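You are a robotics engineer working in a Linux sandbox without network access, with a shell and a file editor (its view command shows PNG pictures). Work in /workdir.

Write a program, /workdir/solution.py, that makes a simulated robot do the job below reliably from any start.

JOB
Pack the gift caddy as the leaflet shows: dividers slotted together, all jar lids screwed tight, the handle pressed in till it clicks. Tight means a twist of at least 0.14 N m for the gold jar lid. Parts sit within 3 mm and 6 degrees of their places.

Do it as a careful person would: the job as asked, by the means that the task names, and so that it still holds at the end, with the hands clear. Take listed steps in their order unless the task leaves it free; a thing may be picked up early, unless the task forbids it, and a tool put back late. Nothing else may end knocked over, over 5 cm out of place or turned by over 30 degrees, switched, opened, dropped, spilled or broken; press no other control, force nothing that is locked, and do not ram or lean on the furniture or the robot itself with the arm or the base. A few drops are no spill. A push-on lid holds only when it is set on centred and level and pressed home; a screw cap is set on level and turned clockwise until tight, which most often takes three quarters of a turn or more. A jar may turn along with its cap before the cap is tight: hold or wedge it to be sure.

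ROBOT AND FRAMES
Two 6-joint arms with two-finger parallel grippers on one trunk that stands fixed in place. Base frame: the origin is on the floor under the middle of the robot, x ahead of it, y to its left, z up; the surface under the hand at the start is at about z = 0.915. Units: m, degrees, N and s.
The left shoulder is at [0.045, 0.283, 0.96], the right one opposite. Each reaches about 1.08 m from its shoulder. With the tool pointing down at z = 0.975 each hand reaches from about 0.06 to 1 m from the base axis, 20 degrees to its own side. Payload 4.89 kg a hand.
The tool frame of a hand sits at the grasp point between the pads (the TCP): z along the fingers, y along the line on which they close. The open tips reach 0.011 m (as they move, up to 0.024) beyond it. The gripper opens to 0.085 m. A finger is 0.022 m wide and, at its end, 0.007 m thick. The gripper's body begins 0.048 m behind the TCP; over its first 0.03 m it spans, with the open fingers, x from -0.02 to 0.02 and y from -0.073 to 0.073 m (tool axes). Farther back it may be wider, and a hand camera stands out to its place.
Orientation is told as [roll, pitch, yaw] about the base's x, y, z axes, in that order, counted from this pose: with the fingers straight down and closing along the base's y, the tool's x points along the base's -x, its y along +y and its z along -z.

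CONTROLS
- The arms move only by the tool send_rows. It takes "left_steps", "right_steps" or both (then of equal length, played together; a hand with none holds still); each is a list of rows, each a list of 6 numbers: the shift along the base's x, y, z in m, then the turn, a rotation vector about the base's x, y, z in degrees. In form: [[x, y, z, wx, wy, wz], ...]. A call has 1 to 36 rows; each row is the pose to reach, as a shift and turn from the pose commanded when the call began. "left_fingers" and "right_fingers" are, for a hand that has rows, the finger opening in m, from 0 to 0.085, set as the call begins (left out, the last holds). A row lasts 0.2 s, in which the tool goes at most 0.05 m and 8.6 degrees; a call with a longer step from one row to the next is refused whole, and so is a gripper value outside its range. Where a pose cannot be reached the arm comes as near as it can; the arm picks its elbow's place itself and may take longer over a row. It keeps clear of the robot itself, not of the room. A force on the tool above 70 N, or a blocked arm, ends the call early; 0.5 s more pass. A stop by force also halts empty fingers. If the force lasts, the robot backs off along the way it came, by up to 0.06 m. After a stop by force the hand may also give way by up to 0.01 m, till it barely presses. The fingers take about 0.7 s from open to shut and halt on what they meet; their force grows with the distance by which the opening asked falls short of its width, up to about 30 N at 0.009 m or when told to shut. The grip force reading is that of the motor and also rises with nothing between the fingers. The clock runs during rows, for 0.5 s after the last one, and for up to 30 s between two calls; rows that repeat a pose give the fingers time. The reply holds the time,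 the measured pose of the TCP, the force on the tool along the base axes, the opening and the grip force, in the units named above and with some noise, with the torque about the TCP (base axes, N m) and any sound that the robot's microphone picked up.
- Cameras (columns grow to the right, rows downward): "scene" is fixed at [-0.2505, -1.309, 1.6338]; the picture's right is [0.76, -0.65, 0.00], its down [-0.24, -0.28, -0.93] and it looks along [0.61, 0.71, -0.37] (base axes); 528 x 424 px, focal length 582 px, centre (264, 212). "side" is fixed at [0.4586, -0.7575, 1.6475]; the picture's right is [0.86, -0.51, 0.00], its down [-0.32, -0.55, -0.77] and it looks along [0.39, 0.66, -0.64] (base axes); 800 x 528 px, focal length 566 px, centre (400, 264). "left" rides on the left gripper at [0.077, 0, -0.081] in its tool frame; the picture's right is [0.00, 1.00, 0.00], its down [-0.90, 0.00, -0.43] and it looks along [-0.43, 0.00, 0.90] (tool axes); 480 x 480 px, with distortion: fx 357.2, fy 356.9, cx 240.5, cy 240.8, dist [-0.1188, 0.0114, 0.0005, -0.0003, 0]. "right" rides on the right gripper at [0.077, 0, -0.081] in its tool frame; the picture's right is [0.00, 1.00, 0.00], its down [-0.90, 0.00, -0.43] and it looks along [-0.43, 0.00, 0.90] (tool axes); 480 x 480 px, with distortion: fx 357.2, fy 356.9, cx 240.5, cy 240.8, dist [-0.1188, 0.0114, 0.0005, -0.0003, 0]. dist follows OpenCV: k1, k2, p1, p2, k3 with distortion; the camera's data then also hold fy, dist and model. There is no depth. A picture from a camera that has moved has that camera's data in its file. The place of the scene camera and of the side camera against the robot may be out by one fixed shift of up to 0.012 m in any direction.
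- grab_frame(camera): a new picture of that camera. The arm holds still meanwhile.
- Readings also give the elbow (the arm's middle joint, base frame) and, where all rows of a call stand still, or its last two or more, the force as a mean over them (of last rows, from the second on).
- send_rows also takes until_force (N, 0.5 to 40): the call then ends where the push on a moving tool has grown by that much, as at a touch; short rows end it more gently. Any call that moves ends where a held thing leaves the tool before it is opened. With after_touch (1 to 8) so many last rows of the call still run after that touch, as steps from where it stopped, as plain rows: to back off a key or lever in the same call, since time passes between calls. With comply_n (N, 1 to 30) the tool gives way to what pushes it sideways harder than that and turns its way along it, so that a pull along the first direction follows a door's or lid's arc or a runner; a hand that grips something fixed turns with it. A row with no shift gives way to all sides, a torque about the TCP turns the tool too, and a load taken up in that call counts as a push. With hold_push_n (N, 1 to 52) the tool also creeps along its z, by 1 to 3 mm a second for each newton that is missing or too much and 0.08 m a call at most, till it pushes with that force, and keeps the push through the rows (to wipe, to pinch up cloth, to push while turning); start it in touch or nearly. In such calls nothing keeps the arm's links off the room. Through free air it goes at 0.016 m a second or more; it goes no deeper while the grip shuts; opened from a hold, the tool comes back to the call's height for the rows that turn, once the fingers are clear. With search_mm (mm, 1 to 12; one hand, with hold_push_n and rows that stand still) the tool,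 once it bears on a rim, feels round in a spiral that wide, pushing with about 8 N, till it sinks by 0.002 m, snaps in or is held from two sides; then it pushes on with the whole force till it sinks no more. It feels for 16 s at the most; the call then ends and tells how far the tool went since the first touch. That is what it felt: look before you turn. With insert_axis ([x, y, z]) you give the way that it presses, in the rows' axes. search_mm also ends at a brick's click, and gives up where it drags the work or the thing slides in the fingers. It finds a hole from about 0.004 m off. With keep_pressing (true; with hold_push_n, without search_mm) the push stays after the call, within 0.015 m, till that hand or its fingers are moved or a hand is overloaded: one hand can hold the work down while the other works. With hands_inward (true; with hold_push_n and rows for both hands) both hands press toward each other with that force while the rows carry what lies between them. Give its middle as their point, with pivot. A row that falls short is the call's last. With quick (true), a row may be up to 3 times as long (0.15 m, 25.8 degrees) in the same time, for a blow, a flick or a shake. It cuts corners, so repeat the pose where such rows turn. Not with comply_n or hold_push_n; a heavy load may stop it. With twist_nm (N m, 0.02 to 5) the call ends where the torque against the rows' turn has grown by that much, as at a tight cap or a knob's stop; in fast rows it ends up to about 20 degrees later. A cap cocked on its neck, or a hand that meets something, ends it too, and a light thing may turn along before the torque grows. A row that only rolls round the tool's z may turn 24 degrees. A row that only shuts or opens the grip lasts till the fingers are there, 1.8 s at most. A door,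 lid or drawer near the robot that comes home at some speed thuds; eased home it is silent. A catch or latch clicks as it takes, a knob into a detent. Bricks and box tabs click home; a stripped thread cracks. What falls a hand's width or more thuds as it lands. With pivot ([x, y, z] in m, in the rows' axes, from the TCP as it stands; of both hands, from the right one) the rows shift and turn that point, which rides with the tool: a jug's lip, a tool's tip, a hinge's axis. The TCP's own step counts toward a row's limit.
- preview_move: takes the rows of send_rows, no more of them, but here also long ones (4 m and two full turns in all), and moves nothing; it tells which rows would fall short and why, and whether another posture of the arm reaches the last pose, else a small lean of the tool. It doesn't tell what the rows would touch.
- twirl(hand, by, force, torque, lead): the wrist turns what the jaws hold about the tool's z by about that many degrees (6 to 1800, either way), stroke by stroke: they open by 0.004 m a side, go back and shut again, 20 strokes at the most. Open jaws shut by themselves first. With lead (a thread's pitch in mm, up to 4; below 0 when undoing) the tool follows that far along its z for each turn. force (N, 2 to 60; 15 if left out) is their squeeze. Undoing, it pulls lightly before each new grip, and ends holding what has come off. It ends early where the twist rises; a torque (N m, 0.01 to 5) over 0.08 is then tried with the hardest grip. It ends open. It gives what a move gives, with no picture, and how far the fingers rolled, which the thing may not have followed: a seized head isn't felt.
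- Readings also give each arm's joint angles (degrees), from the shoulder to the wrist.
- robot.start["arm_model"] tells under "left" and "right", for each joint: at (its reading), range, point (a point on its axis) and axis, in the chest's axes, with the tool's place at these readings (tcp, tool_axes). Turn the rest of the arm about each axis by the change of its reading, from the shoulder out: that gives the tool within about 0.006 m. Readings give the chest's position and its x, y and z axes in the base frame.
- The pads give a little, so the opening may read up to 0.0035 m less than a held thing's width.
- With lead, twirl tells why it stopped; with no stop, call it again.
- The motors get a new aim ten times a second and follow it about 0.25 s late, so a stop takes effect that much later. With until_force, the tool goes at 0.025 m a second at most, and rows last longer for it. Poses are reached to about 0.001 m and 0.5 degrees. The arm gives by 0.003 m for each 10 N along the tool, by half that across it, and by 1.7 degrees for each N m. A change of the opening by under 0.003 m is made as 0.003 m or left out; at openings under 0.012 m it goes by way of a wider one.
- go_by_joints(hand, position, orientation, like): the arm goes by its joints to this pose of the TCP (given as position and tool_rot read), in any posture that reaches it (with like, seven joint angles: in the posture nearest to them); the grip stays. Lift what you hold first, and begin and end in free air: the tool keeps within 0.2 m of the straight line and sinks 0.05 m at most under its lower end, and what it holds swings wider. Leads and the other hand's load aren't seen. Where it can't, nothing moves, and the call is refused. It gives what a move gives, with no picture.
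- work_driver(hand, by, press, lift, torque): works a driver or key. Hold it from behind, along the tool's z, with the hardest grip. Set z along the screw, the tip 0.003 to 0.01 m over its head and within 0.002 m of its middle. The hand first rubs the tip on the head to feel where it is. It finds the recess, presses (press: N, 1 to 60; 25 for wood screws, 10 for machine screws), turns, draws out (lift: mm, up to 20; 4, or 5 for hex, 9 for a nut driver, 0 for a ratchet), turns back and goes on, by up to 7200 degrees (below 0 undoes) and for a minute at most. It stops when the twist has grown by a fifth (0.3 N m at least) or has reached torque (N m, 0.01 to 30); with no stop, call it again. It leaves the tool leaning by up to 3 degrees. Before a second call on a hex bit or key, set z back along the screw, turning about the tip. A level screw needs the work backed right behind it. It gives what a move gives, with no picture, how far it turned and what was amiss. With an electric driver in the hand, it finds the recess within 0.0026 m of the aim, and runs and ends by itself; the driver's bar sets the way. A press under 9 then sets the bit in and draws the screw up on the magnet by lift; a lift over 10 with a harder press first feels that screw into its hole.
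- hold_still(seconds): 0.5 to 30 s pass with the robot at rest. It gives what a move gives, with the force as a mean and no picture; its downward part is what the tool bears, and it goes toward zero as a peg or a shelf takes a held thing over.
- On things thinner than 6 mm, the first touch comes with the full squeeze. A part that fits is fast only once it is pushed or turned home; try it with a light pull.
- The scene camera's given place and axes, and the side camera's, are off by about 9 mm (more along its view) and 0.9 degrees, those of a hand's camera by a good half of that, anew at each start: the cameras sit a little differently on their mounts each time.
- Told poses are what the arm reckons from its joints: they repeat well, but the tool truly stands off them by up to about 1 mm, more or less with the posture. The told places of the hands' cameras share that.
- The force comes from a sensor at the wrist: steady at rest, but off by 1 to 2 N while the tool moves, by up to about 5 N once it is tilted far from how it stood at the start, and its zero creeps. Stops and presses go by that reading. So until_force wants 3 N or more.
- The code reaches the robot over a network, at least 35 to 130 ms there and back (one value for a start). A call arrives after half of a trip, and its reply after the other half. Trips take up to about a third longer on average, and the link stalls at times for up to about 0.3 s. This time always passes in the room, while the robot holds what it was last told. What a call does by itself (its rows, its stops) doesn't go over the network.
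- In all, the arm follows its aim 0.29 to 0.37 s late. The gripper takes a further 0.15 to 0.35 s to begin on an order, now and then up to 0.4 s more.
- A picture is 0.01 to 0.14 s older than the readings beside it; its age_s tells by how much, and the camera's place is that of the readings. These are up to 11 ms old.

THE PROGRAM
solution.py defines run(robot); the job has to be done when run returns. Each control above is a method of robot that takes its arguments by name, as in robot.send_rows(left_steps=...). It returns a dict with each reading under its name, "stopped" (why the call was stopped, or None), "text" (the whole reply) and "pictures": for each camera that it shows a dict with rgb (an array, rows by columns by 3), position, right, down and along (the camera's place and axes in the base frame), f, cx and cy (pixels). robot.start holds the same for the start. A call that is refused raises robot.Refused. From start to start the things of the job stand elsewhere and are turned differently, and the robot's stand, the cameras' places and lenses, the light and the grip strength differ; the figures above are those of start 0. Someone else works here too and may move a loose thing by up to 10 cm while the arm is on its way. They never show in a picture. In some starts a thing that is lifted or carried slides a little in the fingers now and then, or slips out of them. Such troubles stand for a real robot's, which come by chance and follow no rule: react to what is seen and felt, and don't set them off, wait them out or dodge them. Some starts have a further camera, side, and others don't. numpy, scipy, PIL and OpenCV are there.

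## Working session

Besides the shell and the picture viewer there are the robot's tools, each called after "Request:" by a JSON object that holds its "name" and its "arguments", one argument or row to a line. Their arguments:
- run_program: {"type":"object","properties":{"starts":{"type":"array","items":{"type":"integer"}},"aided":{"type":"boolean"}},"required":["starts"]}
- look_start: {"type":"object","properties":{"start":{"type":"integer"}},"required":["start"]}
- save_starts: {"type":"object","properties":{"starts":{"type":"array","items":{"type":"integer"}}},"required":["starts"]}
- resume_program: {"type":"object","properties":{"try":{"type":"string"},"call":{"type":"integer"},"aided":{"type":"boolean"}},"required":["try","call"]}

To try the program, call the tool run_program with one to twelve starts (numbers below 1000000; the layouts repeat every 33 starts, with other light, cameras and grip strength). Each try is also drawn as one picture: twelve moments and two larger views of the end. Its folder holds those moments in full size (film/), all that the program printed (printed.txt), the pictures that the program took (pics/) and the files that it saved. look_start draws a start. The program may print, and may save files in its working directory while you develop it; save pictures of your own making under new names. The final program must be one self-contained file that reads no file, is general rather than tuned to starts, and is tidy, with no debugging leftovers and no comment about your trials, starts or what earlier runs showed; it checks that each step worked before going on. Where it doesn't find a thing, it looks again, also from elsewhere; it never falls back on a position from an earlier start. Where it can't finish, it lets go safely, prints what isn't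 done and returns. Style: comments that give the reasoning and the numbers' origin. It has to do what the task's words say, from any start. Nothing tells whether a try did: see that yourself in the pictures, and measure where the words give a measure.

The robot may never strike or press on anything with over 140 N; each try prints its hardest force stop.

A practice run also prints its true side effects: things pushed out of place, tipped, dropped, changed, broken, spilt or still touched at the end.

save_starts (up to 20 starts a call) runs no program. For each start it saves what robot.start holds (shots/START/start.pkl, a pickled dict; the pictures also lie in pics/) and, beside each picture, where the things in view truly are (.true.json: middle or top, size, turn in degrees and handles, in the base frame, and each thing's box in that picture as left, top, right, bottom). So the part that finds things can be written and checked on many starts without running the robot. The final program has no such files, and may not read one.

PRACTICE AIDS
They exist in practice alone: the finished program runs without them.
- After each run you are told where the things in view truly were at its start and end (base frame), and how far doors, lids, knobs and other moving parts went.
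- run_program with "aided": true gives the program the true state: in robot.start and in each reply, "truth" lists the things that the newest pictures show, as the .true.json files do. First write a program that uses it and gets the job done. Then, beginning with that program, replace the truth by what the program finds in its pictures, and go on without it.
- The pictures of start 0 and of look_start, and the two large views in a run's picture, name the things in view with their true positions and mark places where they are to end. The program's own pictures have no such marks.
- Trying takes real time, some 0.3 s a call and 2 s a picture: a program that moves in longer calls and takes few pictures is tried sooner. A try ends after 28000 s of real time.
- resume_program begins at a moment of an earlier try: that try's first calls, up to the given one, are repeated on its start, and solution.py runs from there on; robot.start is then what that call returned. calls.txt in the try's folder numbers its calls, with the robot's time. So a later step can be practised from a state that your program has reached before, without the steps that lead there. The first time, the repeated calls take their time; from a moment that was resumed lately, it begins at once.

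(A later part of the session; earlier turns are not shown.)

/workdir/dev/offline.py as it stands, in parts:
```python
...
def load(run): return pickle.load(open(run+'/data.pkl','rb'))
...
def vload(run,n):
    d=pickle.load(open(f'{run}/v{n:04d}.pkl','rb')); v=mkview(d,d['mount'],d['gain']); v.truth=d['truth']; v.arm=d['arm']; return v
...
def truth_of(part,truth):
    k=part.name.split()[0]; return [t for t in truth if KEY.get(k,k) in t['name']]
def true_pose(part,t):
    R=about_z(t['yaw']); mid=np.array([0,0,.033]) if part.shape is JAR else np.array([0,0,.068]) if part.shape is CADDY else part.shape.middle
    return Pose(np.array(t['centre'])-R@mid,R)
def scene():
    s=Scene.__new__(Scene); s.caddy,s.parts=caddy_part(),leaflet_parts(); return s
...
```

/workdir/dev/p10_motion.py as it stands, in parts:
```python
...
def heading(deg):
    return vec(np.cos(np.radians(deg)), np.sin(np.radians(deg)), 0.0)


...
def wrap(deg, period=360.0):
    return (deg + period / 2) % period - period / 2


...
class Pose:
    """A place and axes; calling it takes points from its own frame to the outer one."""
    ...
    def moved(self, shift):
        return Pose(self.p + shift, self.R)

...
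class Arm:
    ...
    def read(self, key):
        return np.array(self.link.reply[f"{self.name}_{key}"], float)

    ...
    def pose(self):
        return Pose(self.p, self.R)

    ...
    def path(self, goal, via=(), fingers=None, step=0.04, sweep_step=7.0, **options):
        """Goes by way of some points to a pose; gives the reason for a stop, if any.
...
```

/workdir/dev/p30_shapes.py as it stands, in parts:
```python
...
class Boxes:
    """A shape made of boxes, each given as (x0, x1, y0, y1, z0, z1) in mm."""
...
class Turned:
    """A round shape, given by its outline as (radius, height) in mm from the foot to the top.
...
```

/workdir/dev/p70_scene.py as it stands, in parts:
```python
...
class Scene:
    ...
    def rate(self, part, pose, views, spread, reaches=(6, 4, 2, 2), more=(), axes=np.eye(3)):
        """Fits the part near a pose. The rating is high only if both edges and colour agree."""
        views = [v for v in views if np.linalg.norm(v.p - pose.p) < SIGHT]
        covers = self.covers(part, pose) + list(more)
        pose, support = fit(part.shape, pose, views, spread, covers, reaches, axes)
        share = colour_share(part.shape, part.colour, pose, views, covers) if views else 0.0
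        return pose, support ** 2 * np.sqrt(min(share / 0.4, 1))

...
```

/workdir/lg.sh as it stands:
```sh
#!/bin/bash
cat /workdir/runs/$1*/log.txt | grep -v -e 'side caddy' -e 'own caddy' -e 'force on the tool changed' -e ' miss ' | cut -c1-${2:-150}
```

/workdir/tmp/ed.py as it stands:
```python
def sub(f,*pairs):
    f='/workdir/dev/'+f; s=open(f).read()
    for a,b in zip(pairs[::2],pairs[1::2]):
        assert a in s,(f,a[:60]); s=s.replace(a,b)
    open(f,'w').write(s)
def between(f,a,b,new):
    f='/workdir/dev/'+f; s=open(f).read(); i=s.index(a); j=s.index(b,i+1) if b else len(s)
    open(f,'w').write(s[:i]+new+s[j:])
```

```bash
cd /workdir; ./lg.sh 017_start3 120 | grep -v -e free -e 'stroke' -e 'held thing' -e '   [a-z]* j' | sed -n 18,175p | cut -c1-118
```

```text
#44  lid 4 r=0.78 [ 0.758  -0.3267  0.9221] 0.0 t0.1 err [ 1.   0.2 -1.3] 96.0 tilt 0
#44  handle r=0.57 [ 0.9778 -0.3107  0.922 ] 83.9 t0.1 
#44 ==== step 1 t 71.2000 cpu 267
#44 plan caddy 0.7900 left [-91.  -0.   0.   0.] [-90.   0.  -0.   0.]
#48 hover caddy r=0.39 [0.8064 0.1368 0.9156] -90.9 t0.1 err [ 0.5 -0.1 -0.1] 0.1 tilt 0
#52 grip caddy 0.0071 32.2 t 119.8000
#56 down None
#59 placed caddy r=0.60 [0.5699 0.0302 0.9155] -89.9 t0.0 err [-0.1  0.2 -0.2] 0.1 tilt 0
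#59 ==== step 2 t 133.1000 cpu 267
#85  long divider r=0.27 [0.8826 0.5495 0.9223] 94.9 t0.0 err [-4.4 59.6 -1.7] -0.1 tilt 0
#85 TROUBLE the long divider is not to be found
#111  long divider r=0.29 [0.8824 0.5497 0.9221] 94.8 t0.1 err [-4.6 59.8 -1.9] -0.2 tilt 0
#111 TROUBLE the long divider is not to be found
#137  long divider r=0.18 [0.8878 0.5106 0.9194] 94.9 t0.1 err [ 0.9 20.6 -4.6] -0.1 tilt 0
#137 TROUBLE the long divider is not to be found
#137 GIVEUP long divider
#137 ==== step 3 t 235.3000 cpu 280
#137 plan short divider 1 1.4600 left [95. -8. -1.  0.] [ 0.  0.  8. -0.]
#141 hover short divider 1 r=0.82 [0.7118 0.5449 0.9228] 94.9 t0.0 err [-0.2 -0.1 -1.3] -0.1 tilt 0
#145 grip short divider 1 0.0027 26.9 t 257.8000
#152 held short divider 1 r=0.72 [0.5711 0.0901 0.9778] 0.1 t2.6 err [ 0.6  0.9 -1.3] 0.1 tilt 0
#155 held short divider 1 r=0.71 [0.5708 0.0895 0.9776] 0.2 t0.1 err [ 0.8  1.5 -1.5] 0.2 tilt 3
#158 down [-0.8695  0.1693 11.6119] [ 0.9 -1.1 -0.3]
#161 down [ 1.2305 -0.0307 -0.6881] [ 0.9 -0.7  0.1]
#166 packed short divider 1 r=0.70 [0.57   0.089  0.9225] 0.0 t0.2 err [-1.  -0.1 -0.6] 0.0 tilt 0
#166 seat error [-0.3658 -0.8421 -0.4746] 0.2411
#166 ==== step 4 t 286.7000 cpu 281
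#166 plan short divider 2 0.5400 left [95.  0.  0. -0.] [-0.  0.  0. -0.]
#170 hover short divider 2 r=0.83 [0.7664 0.5497 0.923 ] 95.0 t0.1 err [ 0.4 -0.3 -1.1] -0.0 tilt 0
#174 grip short divider 2 0.0027 25.9 t 303.3000
#181 held short divider 2 r=0.61 [0.5709 0.0285 0.9789] 0.1 t0.6 err [-0.2 -0.2 -1.2] 0.1 tilt 0
#185 down [ 0.299  -0.352  -0.4071] [ 0.3 -0.6  0.9]
#190 packed short divider 2 r=0.63 [0.57   0.029  0.9224] 0.1 t0.2 err [-0.9 -0.1 -0.7] 0.1 tilt 0
#190 seat error [-0.348  -0.9022 -0.5834] 0.2411
#190 ==== step 5 t 329.1000 cpu 282
#190 plan short divider 3 1.5300 left [95. -8. -1.  0.] [-0.  0.  8. -0.]
#194 hover short divider 3 r=0.85 [0.8213 0.5541 0.9228] 94.9 t0.0 err [ 0.3 -0.9 -1.3] -0.1 tilt 0
#198 grip short divider 3 0.0027 26.7 t 346.4000
#205 held short divider 3 r=0.59 [ 0.5732 -0.0308  0.9775] -2.6 t3.5 err [ 1.3  1.1 -2.7] -2.6 tilt 0
#208 held short divider 3 r=0.57 [ 0.571  -0.0317  0.9779] 0.1 t0.3 err [ 0.9  1.3 -2.2] -2.9 tilt 4
#211 down [-0.3836 -0.0096 38.7028] [ 1.4 -1.7  0.3]
#213 down [ 1.5164 -0.7096 37.3028] [ 0.6 -0.9 -0.6]
#215 down [-0.7836  0.2904 38.1028] [ 1.1 -1.  -0.3]
#217 down [-0.4836  0.5904 38.5028] [ 1.3 -1.   0.2]
#219 down [-0.3836 -0.1096 37.4028] [ 0.7 -0.8 -0.2]
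#224 packed short divider 3 r=0.00 [ 0.5713 -0.0312  0.9225] 0.2 t0.1 err [  5.2   0.8 -22.6] -0.8 tilt 24
#224 seat error [ 0.4173 -0.0193 -0.4979] 0.1347
#224 ==== step 6 t 380.2000 cpu 284
#224 plan cocoa tin 0.0400 left [ 5. -0.  0.  0.] [ 0.  0.  0. -0.]
#227 hover cocoa tin r=0.56 [0.8385 0.4101 0.9227] 4.7 t0.3 err [ 0.7 -0.9 -1.7] -0.3 tilt 0
#231 grip cocoa tin 0.0468 31.7 t 395.3000
#238 held cocoa tin r=0.54 [ 0.5999 -0.0005  0.9783] -0.7 t1.0 err [ 0.2 -0.1 -1.1] -0.7 tilt 0
#242 down [ 0.2831 -0.1685 -0.0056] [ 0.3 -0.2  0.4]
#247 packed cocoa tin r=0.54 [ 0.6019 -0.0011  0.9222] 0.2 t0.4 err [-0.3 -1.  -1.2] -0.8 tilt 0
#247 seat error [ 0.4971  0.0321 -0.8624] 0.3755
#247 ==== step 7 t 419.9000 cpu 285
#247 plan tea tin 0.2800 left [ 4.  0.  0. -0.] [-90.   0.  -0.   0.]
#250 hover tea tin r=0.69 [0.7612 0.4037 0.9229] 4.5 t0.4 err [-0.5 -0.4 -1.5] -0.5 tilt 0
#254 grip tea tin 0.0468 31.8 t 434.9000
#261 held tea tin r=0.52 [0.6011 0.0575 0.9782] -90.3 t1.3 err [-0.4 -0.7 -1.2] -0.3 tilt 0
#265 down [-0.0239 -0.2592  0.0758] [ 0.6 -0.1  0.5]
#270 packed tea tin r=0.61 [0.6008 0.0589 0.9223] -90.0 t0.3 err [-1.4 -1.1 -1.1] -0.0 tilt 0
#270 seat error [ 0.2871 -0.421  -0.9176] 0.3198
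#270 ==== step 8 t 459.7000 cpu 286
#296  maple syrup r=0.26 [ 0.9174 -0.2375  0.9215] -0.0 t0.1 err [ 1.4  1.4 -2.8] 96.0 tilt 0
#296 TROUBLE the maple syrup is not to be found
#322  maple syrup r=0.27 [ 0.9165 -0.2377  0.9224] -0.0 t0.1 err [ 0.5  1.2 -2. ] 96.0 tilt 0
#322 TROUBLE the maple syrup is not to be found
#348  maple syrup r=0.28 [ 0.9169 -0.2377  0.9222] -0.0 t0.1 err [ 1.   1.2 -2.1] 96.0 tilt 0
#348 TROUBLE the maple syrup is not to be found
#348 GIVEUP maple syrup
#348 ==== step 9 t 566.0000 cpu 305
#348 plan honey 0.0000 right [-10.   0.  -0.   0.] [30.  0. -0.  0.]
#351 hover honey r=0.59 [ 0.9004 -0.4377  0.923 ] 0.0 t0.1 err [ 0.4  1.2 -1.4] 10.0 tilt 0
#355 grip honey 0.0239 32.3 t 588.2000
#362 held honey r=0.51 [ 0.6028 -0.0609  0.9832] 39.6 t0.4 err [ 0.5  0.  -2.2] 9.6 tilt 0
#366 down [ 0.5955 -0.0711 -2.3974] [ 0.  -0.1  0.6]
#371 packed honey r=0.24 [ 0.6017 -0.0597  0.9228] 40.1 t0.1 err [-0.4  0.4 -0.5] 10.1 tilt 0
#371 seat error [-0.6615 -0.0271 -1.0756] 0.1556
#371 ==== step 10 t 613.9000 cpu 307
#371 plan strawberry jar 0.0000 right [ 0.  0. -0.  0.] [40.  0.  0. -0.]
#374 hover strawberry jar r=0.57 [ 0.8291 -0.3344  0.9228] 0.0 t0.1 err [-0.   0.6 -4. ] 96.0 tilt 0
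#378 grip strawberry jar 0.0397 31.9 t 629.6000
#385 held strawberry jar r=0.50 [0.5391 0.1235 0.9853] 41.9 t0.8 err [-1.6  3.1 -2.5] 97.9 tilt 0
#389 down [ 0.2734 -0.0297 -0.0483] [-0.1  0.8  0.6]
#394 packed strawberry jar r=0.48 [0.5407 0.1214 0.9234] 40.1 t0.1 err [-2.4  4.3 -2.4] 99.1 tilt 0
#394 seat error [-0.3823  0.0773 -0.0457] 0.0868
#394 ==== step 11 t 655.1000 cpu 308
#394 plan apricot jar 0.0000 right [10.  0. -0.  0.] [30.  0.  0. -0.]
#397 hover apricot jar r=0.57 [ 0.844  -0.1954  0.923 ] 0.1 t0.2 err [-0.1  0.6 -3.8] 96.1 tilt 0
#401 grip apricot jar 0.0389 31.8 t 670.1000
#408 held apricot jar r=0.56 [0.539  0.0631 0.9842] 18.6 t1.3 err [-0.9  2.4 -2.6] 94.6 tilt 1
#412 down [ 0.0882 -0.2054 -0.5195] [-0.7  0.2  0.8]
#417 packed apricot jar r=0.50 [0.5405 0.061  0.9231] 20.2 t0.2 err [-2.4  3.  -2.7] 93.2 tilt 0
#417 seat error [-0.4997 -0.1967 -0.4929] 0.1249
#417 ==== step 12 t 695.0000 cpu 310
#417 plan blueberry jar 0.0000 right [-10.   0.   0.  -0.] [30.  0.  0. -0.]
#420 hover blueberry jar r=0.54 [ 0.822  -0.4041  0.9229] 0.0 t0.1 err [ 1.   0.9 -3.9] 96.0 tilt 0
#424 grip blueberry jar 0.0399 31.7 t 710.6000
#431 held blueberry jar r=0.47 [ 0.5398 -0.0005  0.9835] 40.1 t0.6 err [-1.  -0.2 -4.3] 96.1 tilt 0
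#434 down [ 0.0635  0.0014 10.1   ] [0.3 0.1 0.3]
#437 down [ 0.8635  0.7014 -1.5   ] [-0.1 -0.2 -0.4]
#442 packed blueberry jar r=0.47 [0.5417 0.0022 0.9223] 40.1 t0.2 err [-0.3  1.4 -3.5] 95.1 tilt 0
#442 seat error [-1.8711  0.9675 -1.2492] 0.3719
#442 ==== step 13 t 738.6000 cpu 312
#442 plan mint jar 0.1700 right [-0.  0. -0.  0.] [-30.   0.   0.  -0.]
#445 hover mint jar r=0.56 [ 0.8366 -0.2648  0.9233] 0.0 t0.2 err [ 0.6  1.1 -3.5] 96.0 tilt 0
#449 grip mint jar 0.0397 32.0 t 753.6000
#456 held mint jar r=0.50 [ 0.5413 -0.0581  0.9836] -28.8 t1.7 err [-0.5  1.4 -3.2] 97.2 tilt 0
#459 held mint jar r=0.44 [ 0.5397 -0.0593  0.9846] -30.1 t1.6 err [-2.   3.5 -2.2] 96.9 tilt 2
#463 down [ 0.1346 -0.348   1.1451] [-0.5  0.2  0.7]
#468 packed mint jar r=0.29 [ 0.5407 -0.0603  0.9231] -29.8 t0.2 err [-2.2  2.6 -2.7] 99.2 tilt 0
#468 seat error [ 0.1806 -0.4652 -0.1281] 0.0576
#468 ==== step 14 t 780.5000 cpu 314
#468 plan lid 1 0.0400 right [20.  0. -0.  0.] [50.  0.  0. -0.]
#472 hover lid 1 r=0.66 [ 0.7651 -0.2568  0.9229] -0.0 t0.1 err [ 0.1  1.1 -0.5] 96.0 tilt 0
#476 grip lid 1 0.0464 32.1 t 797.7000
#483 held lid 1 r=0.54 [0.5409 0.1209 1.0037] 30.3 t2.1 err [-0.3  0.7 -1.7] 96.3 tilt 0
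#486 held lid 1 r=0.62 [0.541  0.1222 1.0039] 30.2 t2.8 err [-0.2  1.  -2.5] 96.2 tilt 2
#489 held lid 1 r=0.67 [0.5413 0.122  1.0063] 29.7 t2.5 err [-0.5  1.1 -2.1] 95.7 tilt 5
#492 held lid 1 r=0.69 [0.541  0.1203 1.0048] 30.2 t0.3 err [-0.   1.3 -2.6] 95.2 tilt 4
#495 touch [0.1296 0.121  6.7245]
#496 first [ 1.1296 -0.279   5.4245] [ 1.  -0.6 10.5] [-0.19 -0.24  0.05]
#502 packed lid 1 r=0.55 [0.5415 0.1197 0.9826] 30.2 t0.4 err [-0.5  3.7  1.2] 112.2 tilt 0
#502 seat error [1.1247 0.6694 2.5309] 0.2269
#506     strawberr [  0.  -3. -63.] y-75.0 t0 gold jar  [  0.  -3. -31.] y-152.0 t0
#512     strawberr [ -3.  -1. -63.] y-76.0 t0 gold jar  [ -3.  -1. -32.] y139.0 t0
#518     strawberr [ -2.   1. -63.] y-77.0 t0 gold jar  [ -2.   1. -33.] y68.0 t0
#523   STOP stopped in row 23 (right hand): the torque grew by the amount asked; the commanded pose is now the measure
#524     strawberr [ -1.   2. -63.] y-79.0 t0 gold jar  [ -1.   2. -33.] y14.0 t0
#529   STOP stopped in row 11 (right hand): the torque grew by the amount asked; the commanded pose is now the measure
#530     strawberr [ -1.   2. -63.] y-79.0 t0 gold jar  [ -1.   2. -33.] y11.0 t0
#536 packed lid 1 r=0.58 [0.5414 0.1234 0.9787] 30.1 t0.3 err [ 0.5  1.4 -0.7] 19.1 tilt 0
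#536 seat error [-2.2699  0.5668 -1.4692] 0.0905
#536 ==== step 15 t 907.9000 cpu 317
#536 plan lid 2 3.0900 right [-10.  -1.  -8.   0.] [40.  5. -6.  0.]
#540 hover lid 2 r=0.64 [ 0.7331 -0.4238  0.9223] -0.0 t0.0 err [-23.9 -96.8  -1.1] 96.0 tilt 0
#544 grip lid 2 0.0460 31.7 t 954.9000
#551 held lid 2 r=0.62 [0.5385 0.0621 1.0078] 48.8 t1.5 err [ -2.4 -60.1  28.4] 37.8 tilt 0
#554 touch [0.4253 0.2908 2.5064]
#555 first [1.3253 0.1908 1.8064] [ 0.3 -0.6  7.1] [-0.31 -0.23 -0.02]
#561 packed lid 2 r=0.38 [0.542  0.0608 0.9823] 50.1 t0.2 err [  1.  -61.2   2.9] 39.1 tilt 0
#561 seat error [-0.1136  0.9301  1.9296] 0.1611
#576   STOP stopped in row 20 (right hand): the torque grew by the amount asked; the commanded pose is now the measure
#582   STOP stopped in row 11 (right hand): the torque grew by the amount asked; the commanded pose is now the measure
#589 packed lid 2 r=0.38 [0.5425 0.0632 0.9797] 50.1 t0.1 err [  0.5 -58.9   0.3] 39.1 tilt 0
#589 seat error [-2.805   1.3221 -0.772 ] 0.1510
#589 ==== step 16 t 1051.2000 cpu 353
#589 plan lid 3 4.5700 right [ 10.   3. -16.   0.] [ 40.  10. -12.   0.]
#593 hover lid 3 r=0.62 [ 0.7718 -0.1877  0.9236] 0.0 t0.1 err [-0.2  1.2  0.2] 96.0 tilt 0
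#597 grip lid 3 0.0456 32.0 t 1098.8000
#604 held lid 3 r=0.49 [0.5407 0.0055 1.0051] 29.2 t2.3 err [-1.2  2.2 -0.3] 95.2 tilt 0
#607 held lid 3 r=0.49 [0.5419 0.0027 1.0044] 30.1 t2.5 err [-1.9  3.  -0. ] 95.1 tilt 2
#610 held lid 3 r=0.51 [0.5413 0.0017 1.006 ] 30.3 t2.6 err [-1.8  2.4  0.6] 95.3 tilt 1
#613 held lid 3 r=0.48 [0.5402 0.0046 1.0063] 29.0 t2.8 err [-3.4  4.6  1.9] 94.0 tilt 3
#615 touch [-0.0917  0.5099 24.0513]
#616 first [ 8.7083  3.8099 12.7513] [ 8.4  2.5 14.6] [-0.33 -0.37  0.21]
#622 packed lid 3 r=0.02 [0.5408 0.0033 0.9791] 29.6 t0.1 err [-30.1   8.3  39.7] 120.6 tilt 90
```

```bash
cd /workdir/tmp; cp -r ../dev ../dev_backup_017; cat > e1.py <<'EOF'
from ed import *
between('p30_shapes.py','TIN = Boxes',None,'''TIN = Boxes([(-22, 22, -22, 22, 0, 63.3), (-23, 23, -23, 23, 63.3, 74.5)], 0.003)
# A jar's clear neck (39.5 mm across, up to 66 mm) hardly shows; the jam inside it does.
JAR = Turned([(21.4, 0), (23.4, 3), (23.4, 47.7), (19.75, 53.4), (17.3, 53.5), (17.3, 59)], (3, 5))
JAR_GLASS = Turned([(23.5, 0), (23.5, 50), (19.75, 54.4), (19.75, 66)], (3,))
BOTTLE = Turned([(20.8, 0), (22.8, 3), (22.8, 51), (10, 70), (10, 76.5), (12, 76.6), (12, 90.3)], (5, 6))
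LID = Turned([(22.7, 0), (22.7, 12.6)], (1,))
''')
EOF
python e1.py
cat > t13.py <<'EOF'
import sys; sys.path.insert(0,'/workdir/dev')
from offline import *
import re
for run in ('017_start3','017_start6'):
    R='/workdir/runs/'+run
    L=open(R+'/log.txt').read().splitlines()
    rng=np.random.default_rng(0); step=0; seen=set()
    for l in L:
        m=re.match(r'#(\d+) ==== step (\d+)',l)
        if m: step=int(m[2])
        m=re.match(r'#(\d+) (held|packed) (\w+)',l)
        if not m or 'thing' in l or (step,m[2]) in seen: continue
        seen.add((step,m[2])); n=int(m[1])
        St=pickle.load(open(f'{R}/s{step}.pkl','rb')); S=scene()
        for p,d in zip([S.caddy,*S.parts],St['parts']): p.pose=Pose(*d['pose']) if d['pose'] is not None and (d['packed'] or p is S.caddy) else None
        own,side=vload(R,n),vload(R,n-1)
        T=true_pose(S.caddy,truth_of(S.caddy,own.truth)[0])
        sp=(0.002,0.002,0.0008,0.1,0.1,0.5)
        P,r=S.rate(S.caddy,S.caddy.pose,[own],sp); Ps,rs=S.rate(S.caddy,S.caddy.pose,[side],sp)
        fake=[max(S.rate(S.caddy,S.caddy.pose.moved(d*heading(a)),[v],sp)[1] for a in (0,90,180,270)) for v in (own,side) for d in (0.012,0.03)]
        print(run[-1],step,m[2],m[3],f'own {r:.2f}',np.round((P.p-T.p)*1000,1),f'{wrap(P.yaw-T.yaw):.1f} side {rs:.2f}',np.round((Ps.p-T.p)*1000,1),np.round(fake,2))
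EOF
python t13.py
```

```text
3 3 held short own 0.45 [-0.1 -0.7  0.2] 0.1 side 0.48 [-0.   0.4  0.6] [0.2  0.17 0.2  0.14]
3 3 packed short own 0.53 [-0.4 -0.4 -0. ] -0.2 side 0.59 [-0.3  0.8  0.6] [0.33 0.2  0.25 0.16]
3 4 held short own 0.46 [-0.1 -0.1 -0.2] -0.0 side 0.55 [-0.1  0.9  0.5] [0.39 0.32 0.24 0.13]
3 4 packed short own 0.52 [-0.1 -0.4 -0. ] -0.1 side 0.60 [-0.   1.1  0.5] [0.38 0.26 0.29 0.16]
3 5 held short own 0.38 [-0.5 -0.9 -0.3] -0.1 side 0.52 [-0.3  1.   0.3] [0.19 0.18 0.29 0.15]
3 5 packed short own 0.43 [ 0.2 -0.8 -0.1] 0.1 side 0.59 [0.1 0.7 0.4] [0.27 0.17 0.34 0.14]
3 6 held cocoa own 0.37 [ 0.3 -1.1 -0.1] 0.1 side 0.53 [0.1 0.7 0.6] [0.26 0.23 0.28 0.14]
3 6 packed cocoa own 0.36 [ 0.4 -0.8 -0.1] 0.2 side 0.54 [0.1 0.7 0.6] [0.23 0.15 0.25 0.11]
3 7 held tea own 0.43 [-0.  -1.3  0.1] 0.1 side 0.51 [0.4 0.7 0.6] [0.19 0.19 0.2  0.1 ]
3 7 packed tea own 0.53 [-0.1 -0.9  0. ] 0.1 side 0.53 [0.3 0.7 0.6] [0.27 0.18 0.21 0.11]
3 9 held honey own 0.50 [0.1 0.1 0.6] 0.2 side 0.40 [ 0.1 -1.2  0.5] [0.16 0.17 0.19 0.14]
3 9 packed honey own 0.64 [0.2 0.1 0.8] 0.2 side 0.40 [ 0.1 -1.2  0.5] [0.26 0.11 0.2  0.14]
3 10 held strawberry own 0.27 [0.4 0.5 0.7] 0.1 side 0.44 [-0.5 -0.6  0.6] [0.13 0.17 0.22 0.1 ]
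3 10 packed strawberry own 0.57 [0.2 0.6 0.6] 0.1 side 0.40 [-0.6 -0.6  0.6] [0.27 0.16 0.2  0.09]
3 11 held apricot own 0.42 [0.2 0.6 0.6] 0.2 side 0.42 [-0.  -1.   0.3] [0.32 0.27 0.2  0.11]
3 11 packed apricot own 0.54 [0.2 0.7 0.5] 0.2 side 0.43 [-0.1 -0.9  0.3] [0.3  0.2  0.2  0.11]
3 12 held blueberry own 0.43 [0.1 0.3 0.6] 0.1 side 0.35 [ 0.1 -0.8  0.2] [0.23 0.15 0.18 0.11]
3 12 packed blueberry own 0.50 [0.1 0.5 0.6] 0.1 side 0.43 [-0.1 -0.7  0.3] [0.29 0.16 0.19 0.11]
3 13 held mint own 0.20 [0.5 0.2 0.5] 0.2 side 0.34 [ 0.3 -0.6  0.3] [0.1  0.12 0.2  0.17]
3 13 packed mint own 0.42 [0.3 0.4 0.5] 0.2 side 0.43 [ 0.2 -0.7  0.3] [0.2  0.15 0.22 0.17]
3 14 held lid own 0.40 [ 0.8  1.  -0.1] 0.4 side 0.46 [-0.4 -0.9  0.4] [0.16 0.24 0.23 0.1 ]
3 14 packed lid own 0.57 [0.4 0.7 0.3] 0.2 side 0.45 [-0.5 -0.8  0.4] [0.28 0.21 0.22 0.1 ]
3 15 held lid own 0.32 [0.2 1.  0.6] 0.1 side 0.44 [ 0.  -0.6  0.5] [0.26 0.19 0.21 0.12]
3 15 packed lid own 0.54 [0.4 1.1 0.6] 0.1 side 0.42 [-0.1 -0.6  0.4] [0.34 0.21 0.21 0.11]
3 16 held lid own 0.27 [0.4 0.9 0.7] 0.0 side 0.37 [-0.1 -0.5  0.5] [0.19 0.19 0.21 0.12]
3 16 packed lid own 0.54 [-0.   0.3  0.6] 0.7 side 0.44 [-0.3 -1.1  0.4] [0.26 0.14 0.21 0.12]
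3 17 held lid own 0.27 [ 0.3 -0.2  0.6] 0.6 side 0.38 [ 0.1 -1.1  0.4] [0.12 0.15 0.2  0.18]
3 17 packed lid own 0.38 [ 0.4 -0.1  0.6] 0.4 side 0.42 [-0.  -1.1  0.4] [0.22 0.16 0.21 0.15]
3 18 held handle own 0.21 [ 0.4 -0.2  0.8] -0.4 side 0.48 [ 0.1 -1.   0.4] [0.27 0.27 0.22 0.14]
3 18 packed handle own 0.44 [0.5 0.4 0.6] -0.4 side 0.43 [ 0.4 -0.8  0.3] [0.4  0.21 0.2  0.12]
6 3 held short own 0.59 [ 0.6  1.3 -0.1] -0.3 side 0.48 [ 1.2  0.9 -0.3] [0.27 0.29 0.2  0.14]
6 3 packed short own 0.58 [ 0.4  0.6 -0.2] -0.5 side 0.58 [ 0.8  0.2 -0.3] [0.37 0.3  0.25 0.16]
6 4 held short own 0.62 [0.7 0.6 0.1] -0.5 side 0.49 [ 0.9  0.3 -0.4] [0.55 0.46 0.21 0.11]
6 4 packed short own 0.64 [0.2 0.6 0.2] 0.3 side 0.55 [ 0.6  0.2 -0.4] [0.47 0.36 0.2  0.14]
6 5 held short own 0.50 [ 0.2  0.1 -0.1] 0.3 side 0.47 [ 0.4  0.3 -0.3] [0.27 0.24 0.22 0.12]
6 5 packed short own 0.65 [0.4 0.1 0.1] 0.3 side 0.50 [ 0.4  0.3 -0.3] [0.42 0.27 0.23 0.14]
6 6 held cocoa own 0.48 [ 0.   0.1 -0.1] 0.3 side 0.45 [ 0.5  0.3 -0.5] [0.25 0.27 0.19 0.13]
6 6 packed cocoa own 0.51 [0.3 0.  0. ] 0.3 side 0.45 [ 0.4  0.2 -0.4] [0.33 0.23 0.19 0.13]
6 7 held tea own 0.48 [-0.1  0.3  0.3] 0.3 side 0.45 [ 0.3  0.4 -0.4] [0.28 0.26 0.19 0.11]
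6 7 packed tea own 0.60 [-0.   0.4  0.2] 0.3 side 0.46 [ 0.2  0.4 -0.4] [0.39 0.26 0.18 0.1 ]
6 9 held honey own 0.57 [ 0.2 -0.5 -0.5] 0.2 side 0.48 [-0.1  0.2  0.3] [0.34 0.19 0.19 0.18]
6 9 packed honey own 0.46 [-0.1 -0.5 -0.8] 0.2 side 0.48 [-0.2  0.2  0.2] [0.26 0.12 0.18 0.19]
6 10 held strawberry own 0.36 [-0.4  0.1 -0.8] 0.2 side 0.48 [ 0.5 -0.6 -0.2] [0.22 0.2  0.21 0.14]
6 10 packed strawberry own 0.59 [-0.1 -0.3 -1.1] 0.3 side 0.51 [ 0.5 -0.7 -0.1] [0.31 0.2  0.25 0.14]
6 11 held apricot own 0.50 [-0.4 -0.2 -0.9] 0.3 side 0.44 [ 0.3 -0.4  0. ] [0.37 0.32 0.18 0.11]
6 11 packed apricot own 0.60 [-0.1 -0.3 -0.9] 0.3 side 0.51 [ 0.4 -0.4  0.1] [0.33 0.25 0.22 0.14]
6 12 held blueberry own 0.50 [-0.2 -0.4 -1. ] 0.3 side 0.44 [0.1 0.1 0.1] [0.2  0.2  0.14 0.11]
6 12 packed blueberry own 0.55 [-0.1 -0.3 -1. ] 0.3 side 0.51 [0.1 0.1 0.1] [0.21 0.21 0.18 0.12]
6 13 held mint own 0.31 [ 0.2 -0.8 -1. ] 0.3 side 0.39 [ 0.3 -0.  -0.1] [0.17 0.16 0.25 0.24]
6 13 packed mint own 0.54 [ 0.1 -0.4 -1.1] 0.2 side 0.55 [ 0.3  0.4 -0. ] [0.29 0.23 0.24 0.25]
6 14 held lid own 0.38 [-0.5  0.6 -0.9] 0.3 side 0.53 [-0.1  0.   0.1] [0.23 0.18 0.25 0.16]
6 14 packed lid own 0.58 [-0.5  0.2 -0.9] 0.3 side 0.51 [-0.1  0.1  0. ] [0.31 0.26 0.24 0.14]
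6 15 held lid own 0.55 [-0.1  0.6 -0.7] 0.1 side 0.49 [0.3 0.4 0.2] [0.37 0.3  0.21 0.13]
6 15 packed lid own 0.62 [ 0.3  0.3 -0.9] 0.2 side 0.55 [0.3 0.4 0.1] [0.39 0.29 0.24 0.15]
6 16 held lid own 0.51 [-0.1  0.7 -0.8] 0.2 side 0.41 [0.4 0.5 0. ] [0.31 0.32 0.17 0.13]
6 16 packed lid own 0.61 [ 0.3  0.4 -0.9] 0.2 side 0.53 [0.2 0.4 0.1] [0.2  0.21 0.18 0.14]
6 17 held lid own 0.36 [ 0.5 -0.3 -1. ] 0.2 side 0.44 [0.7 0.7 0. ] [0.14 0.16 0.22 0.22]
6 17 packed lid own 0.48 [ 0.5 -0.5 -1.2] 0.1 side 0.47 [ 0.8  0.6 -0. ] [0.25 0.21 0.2  0.22]
```

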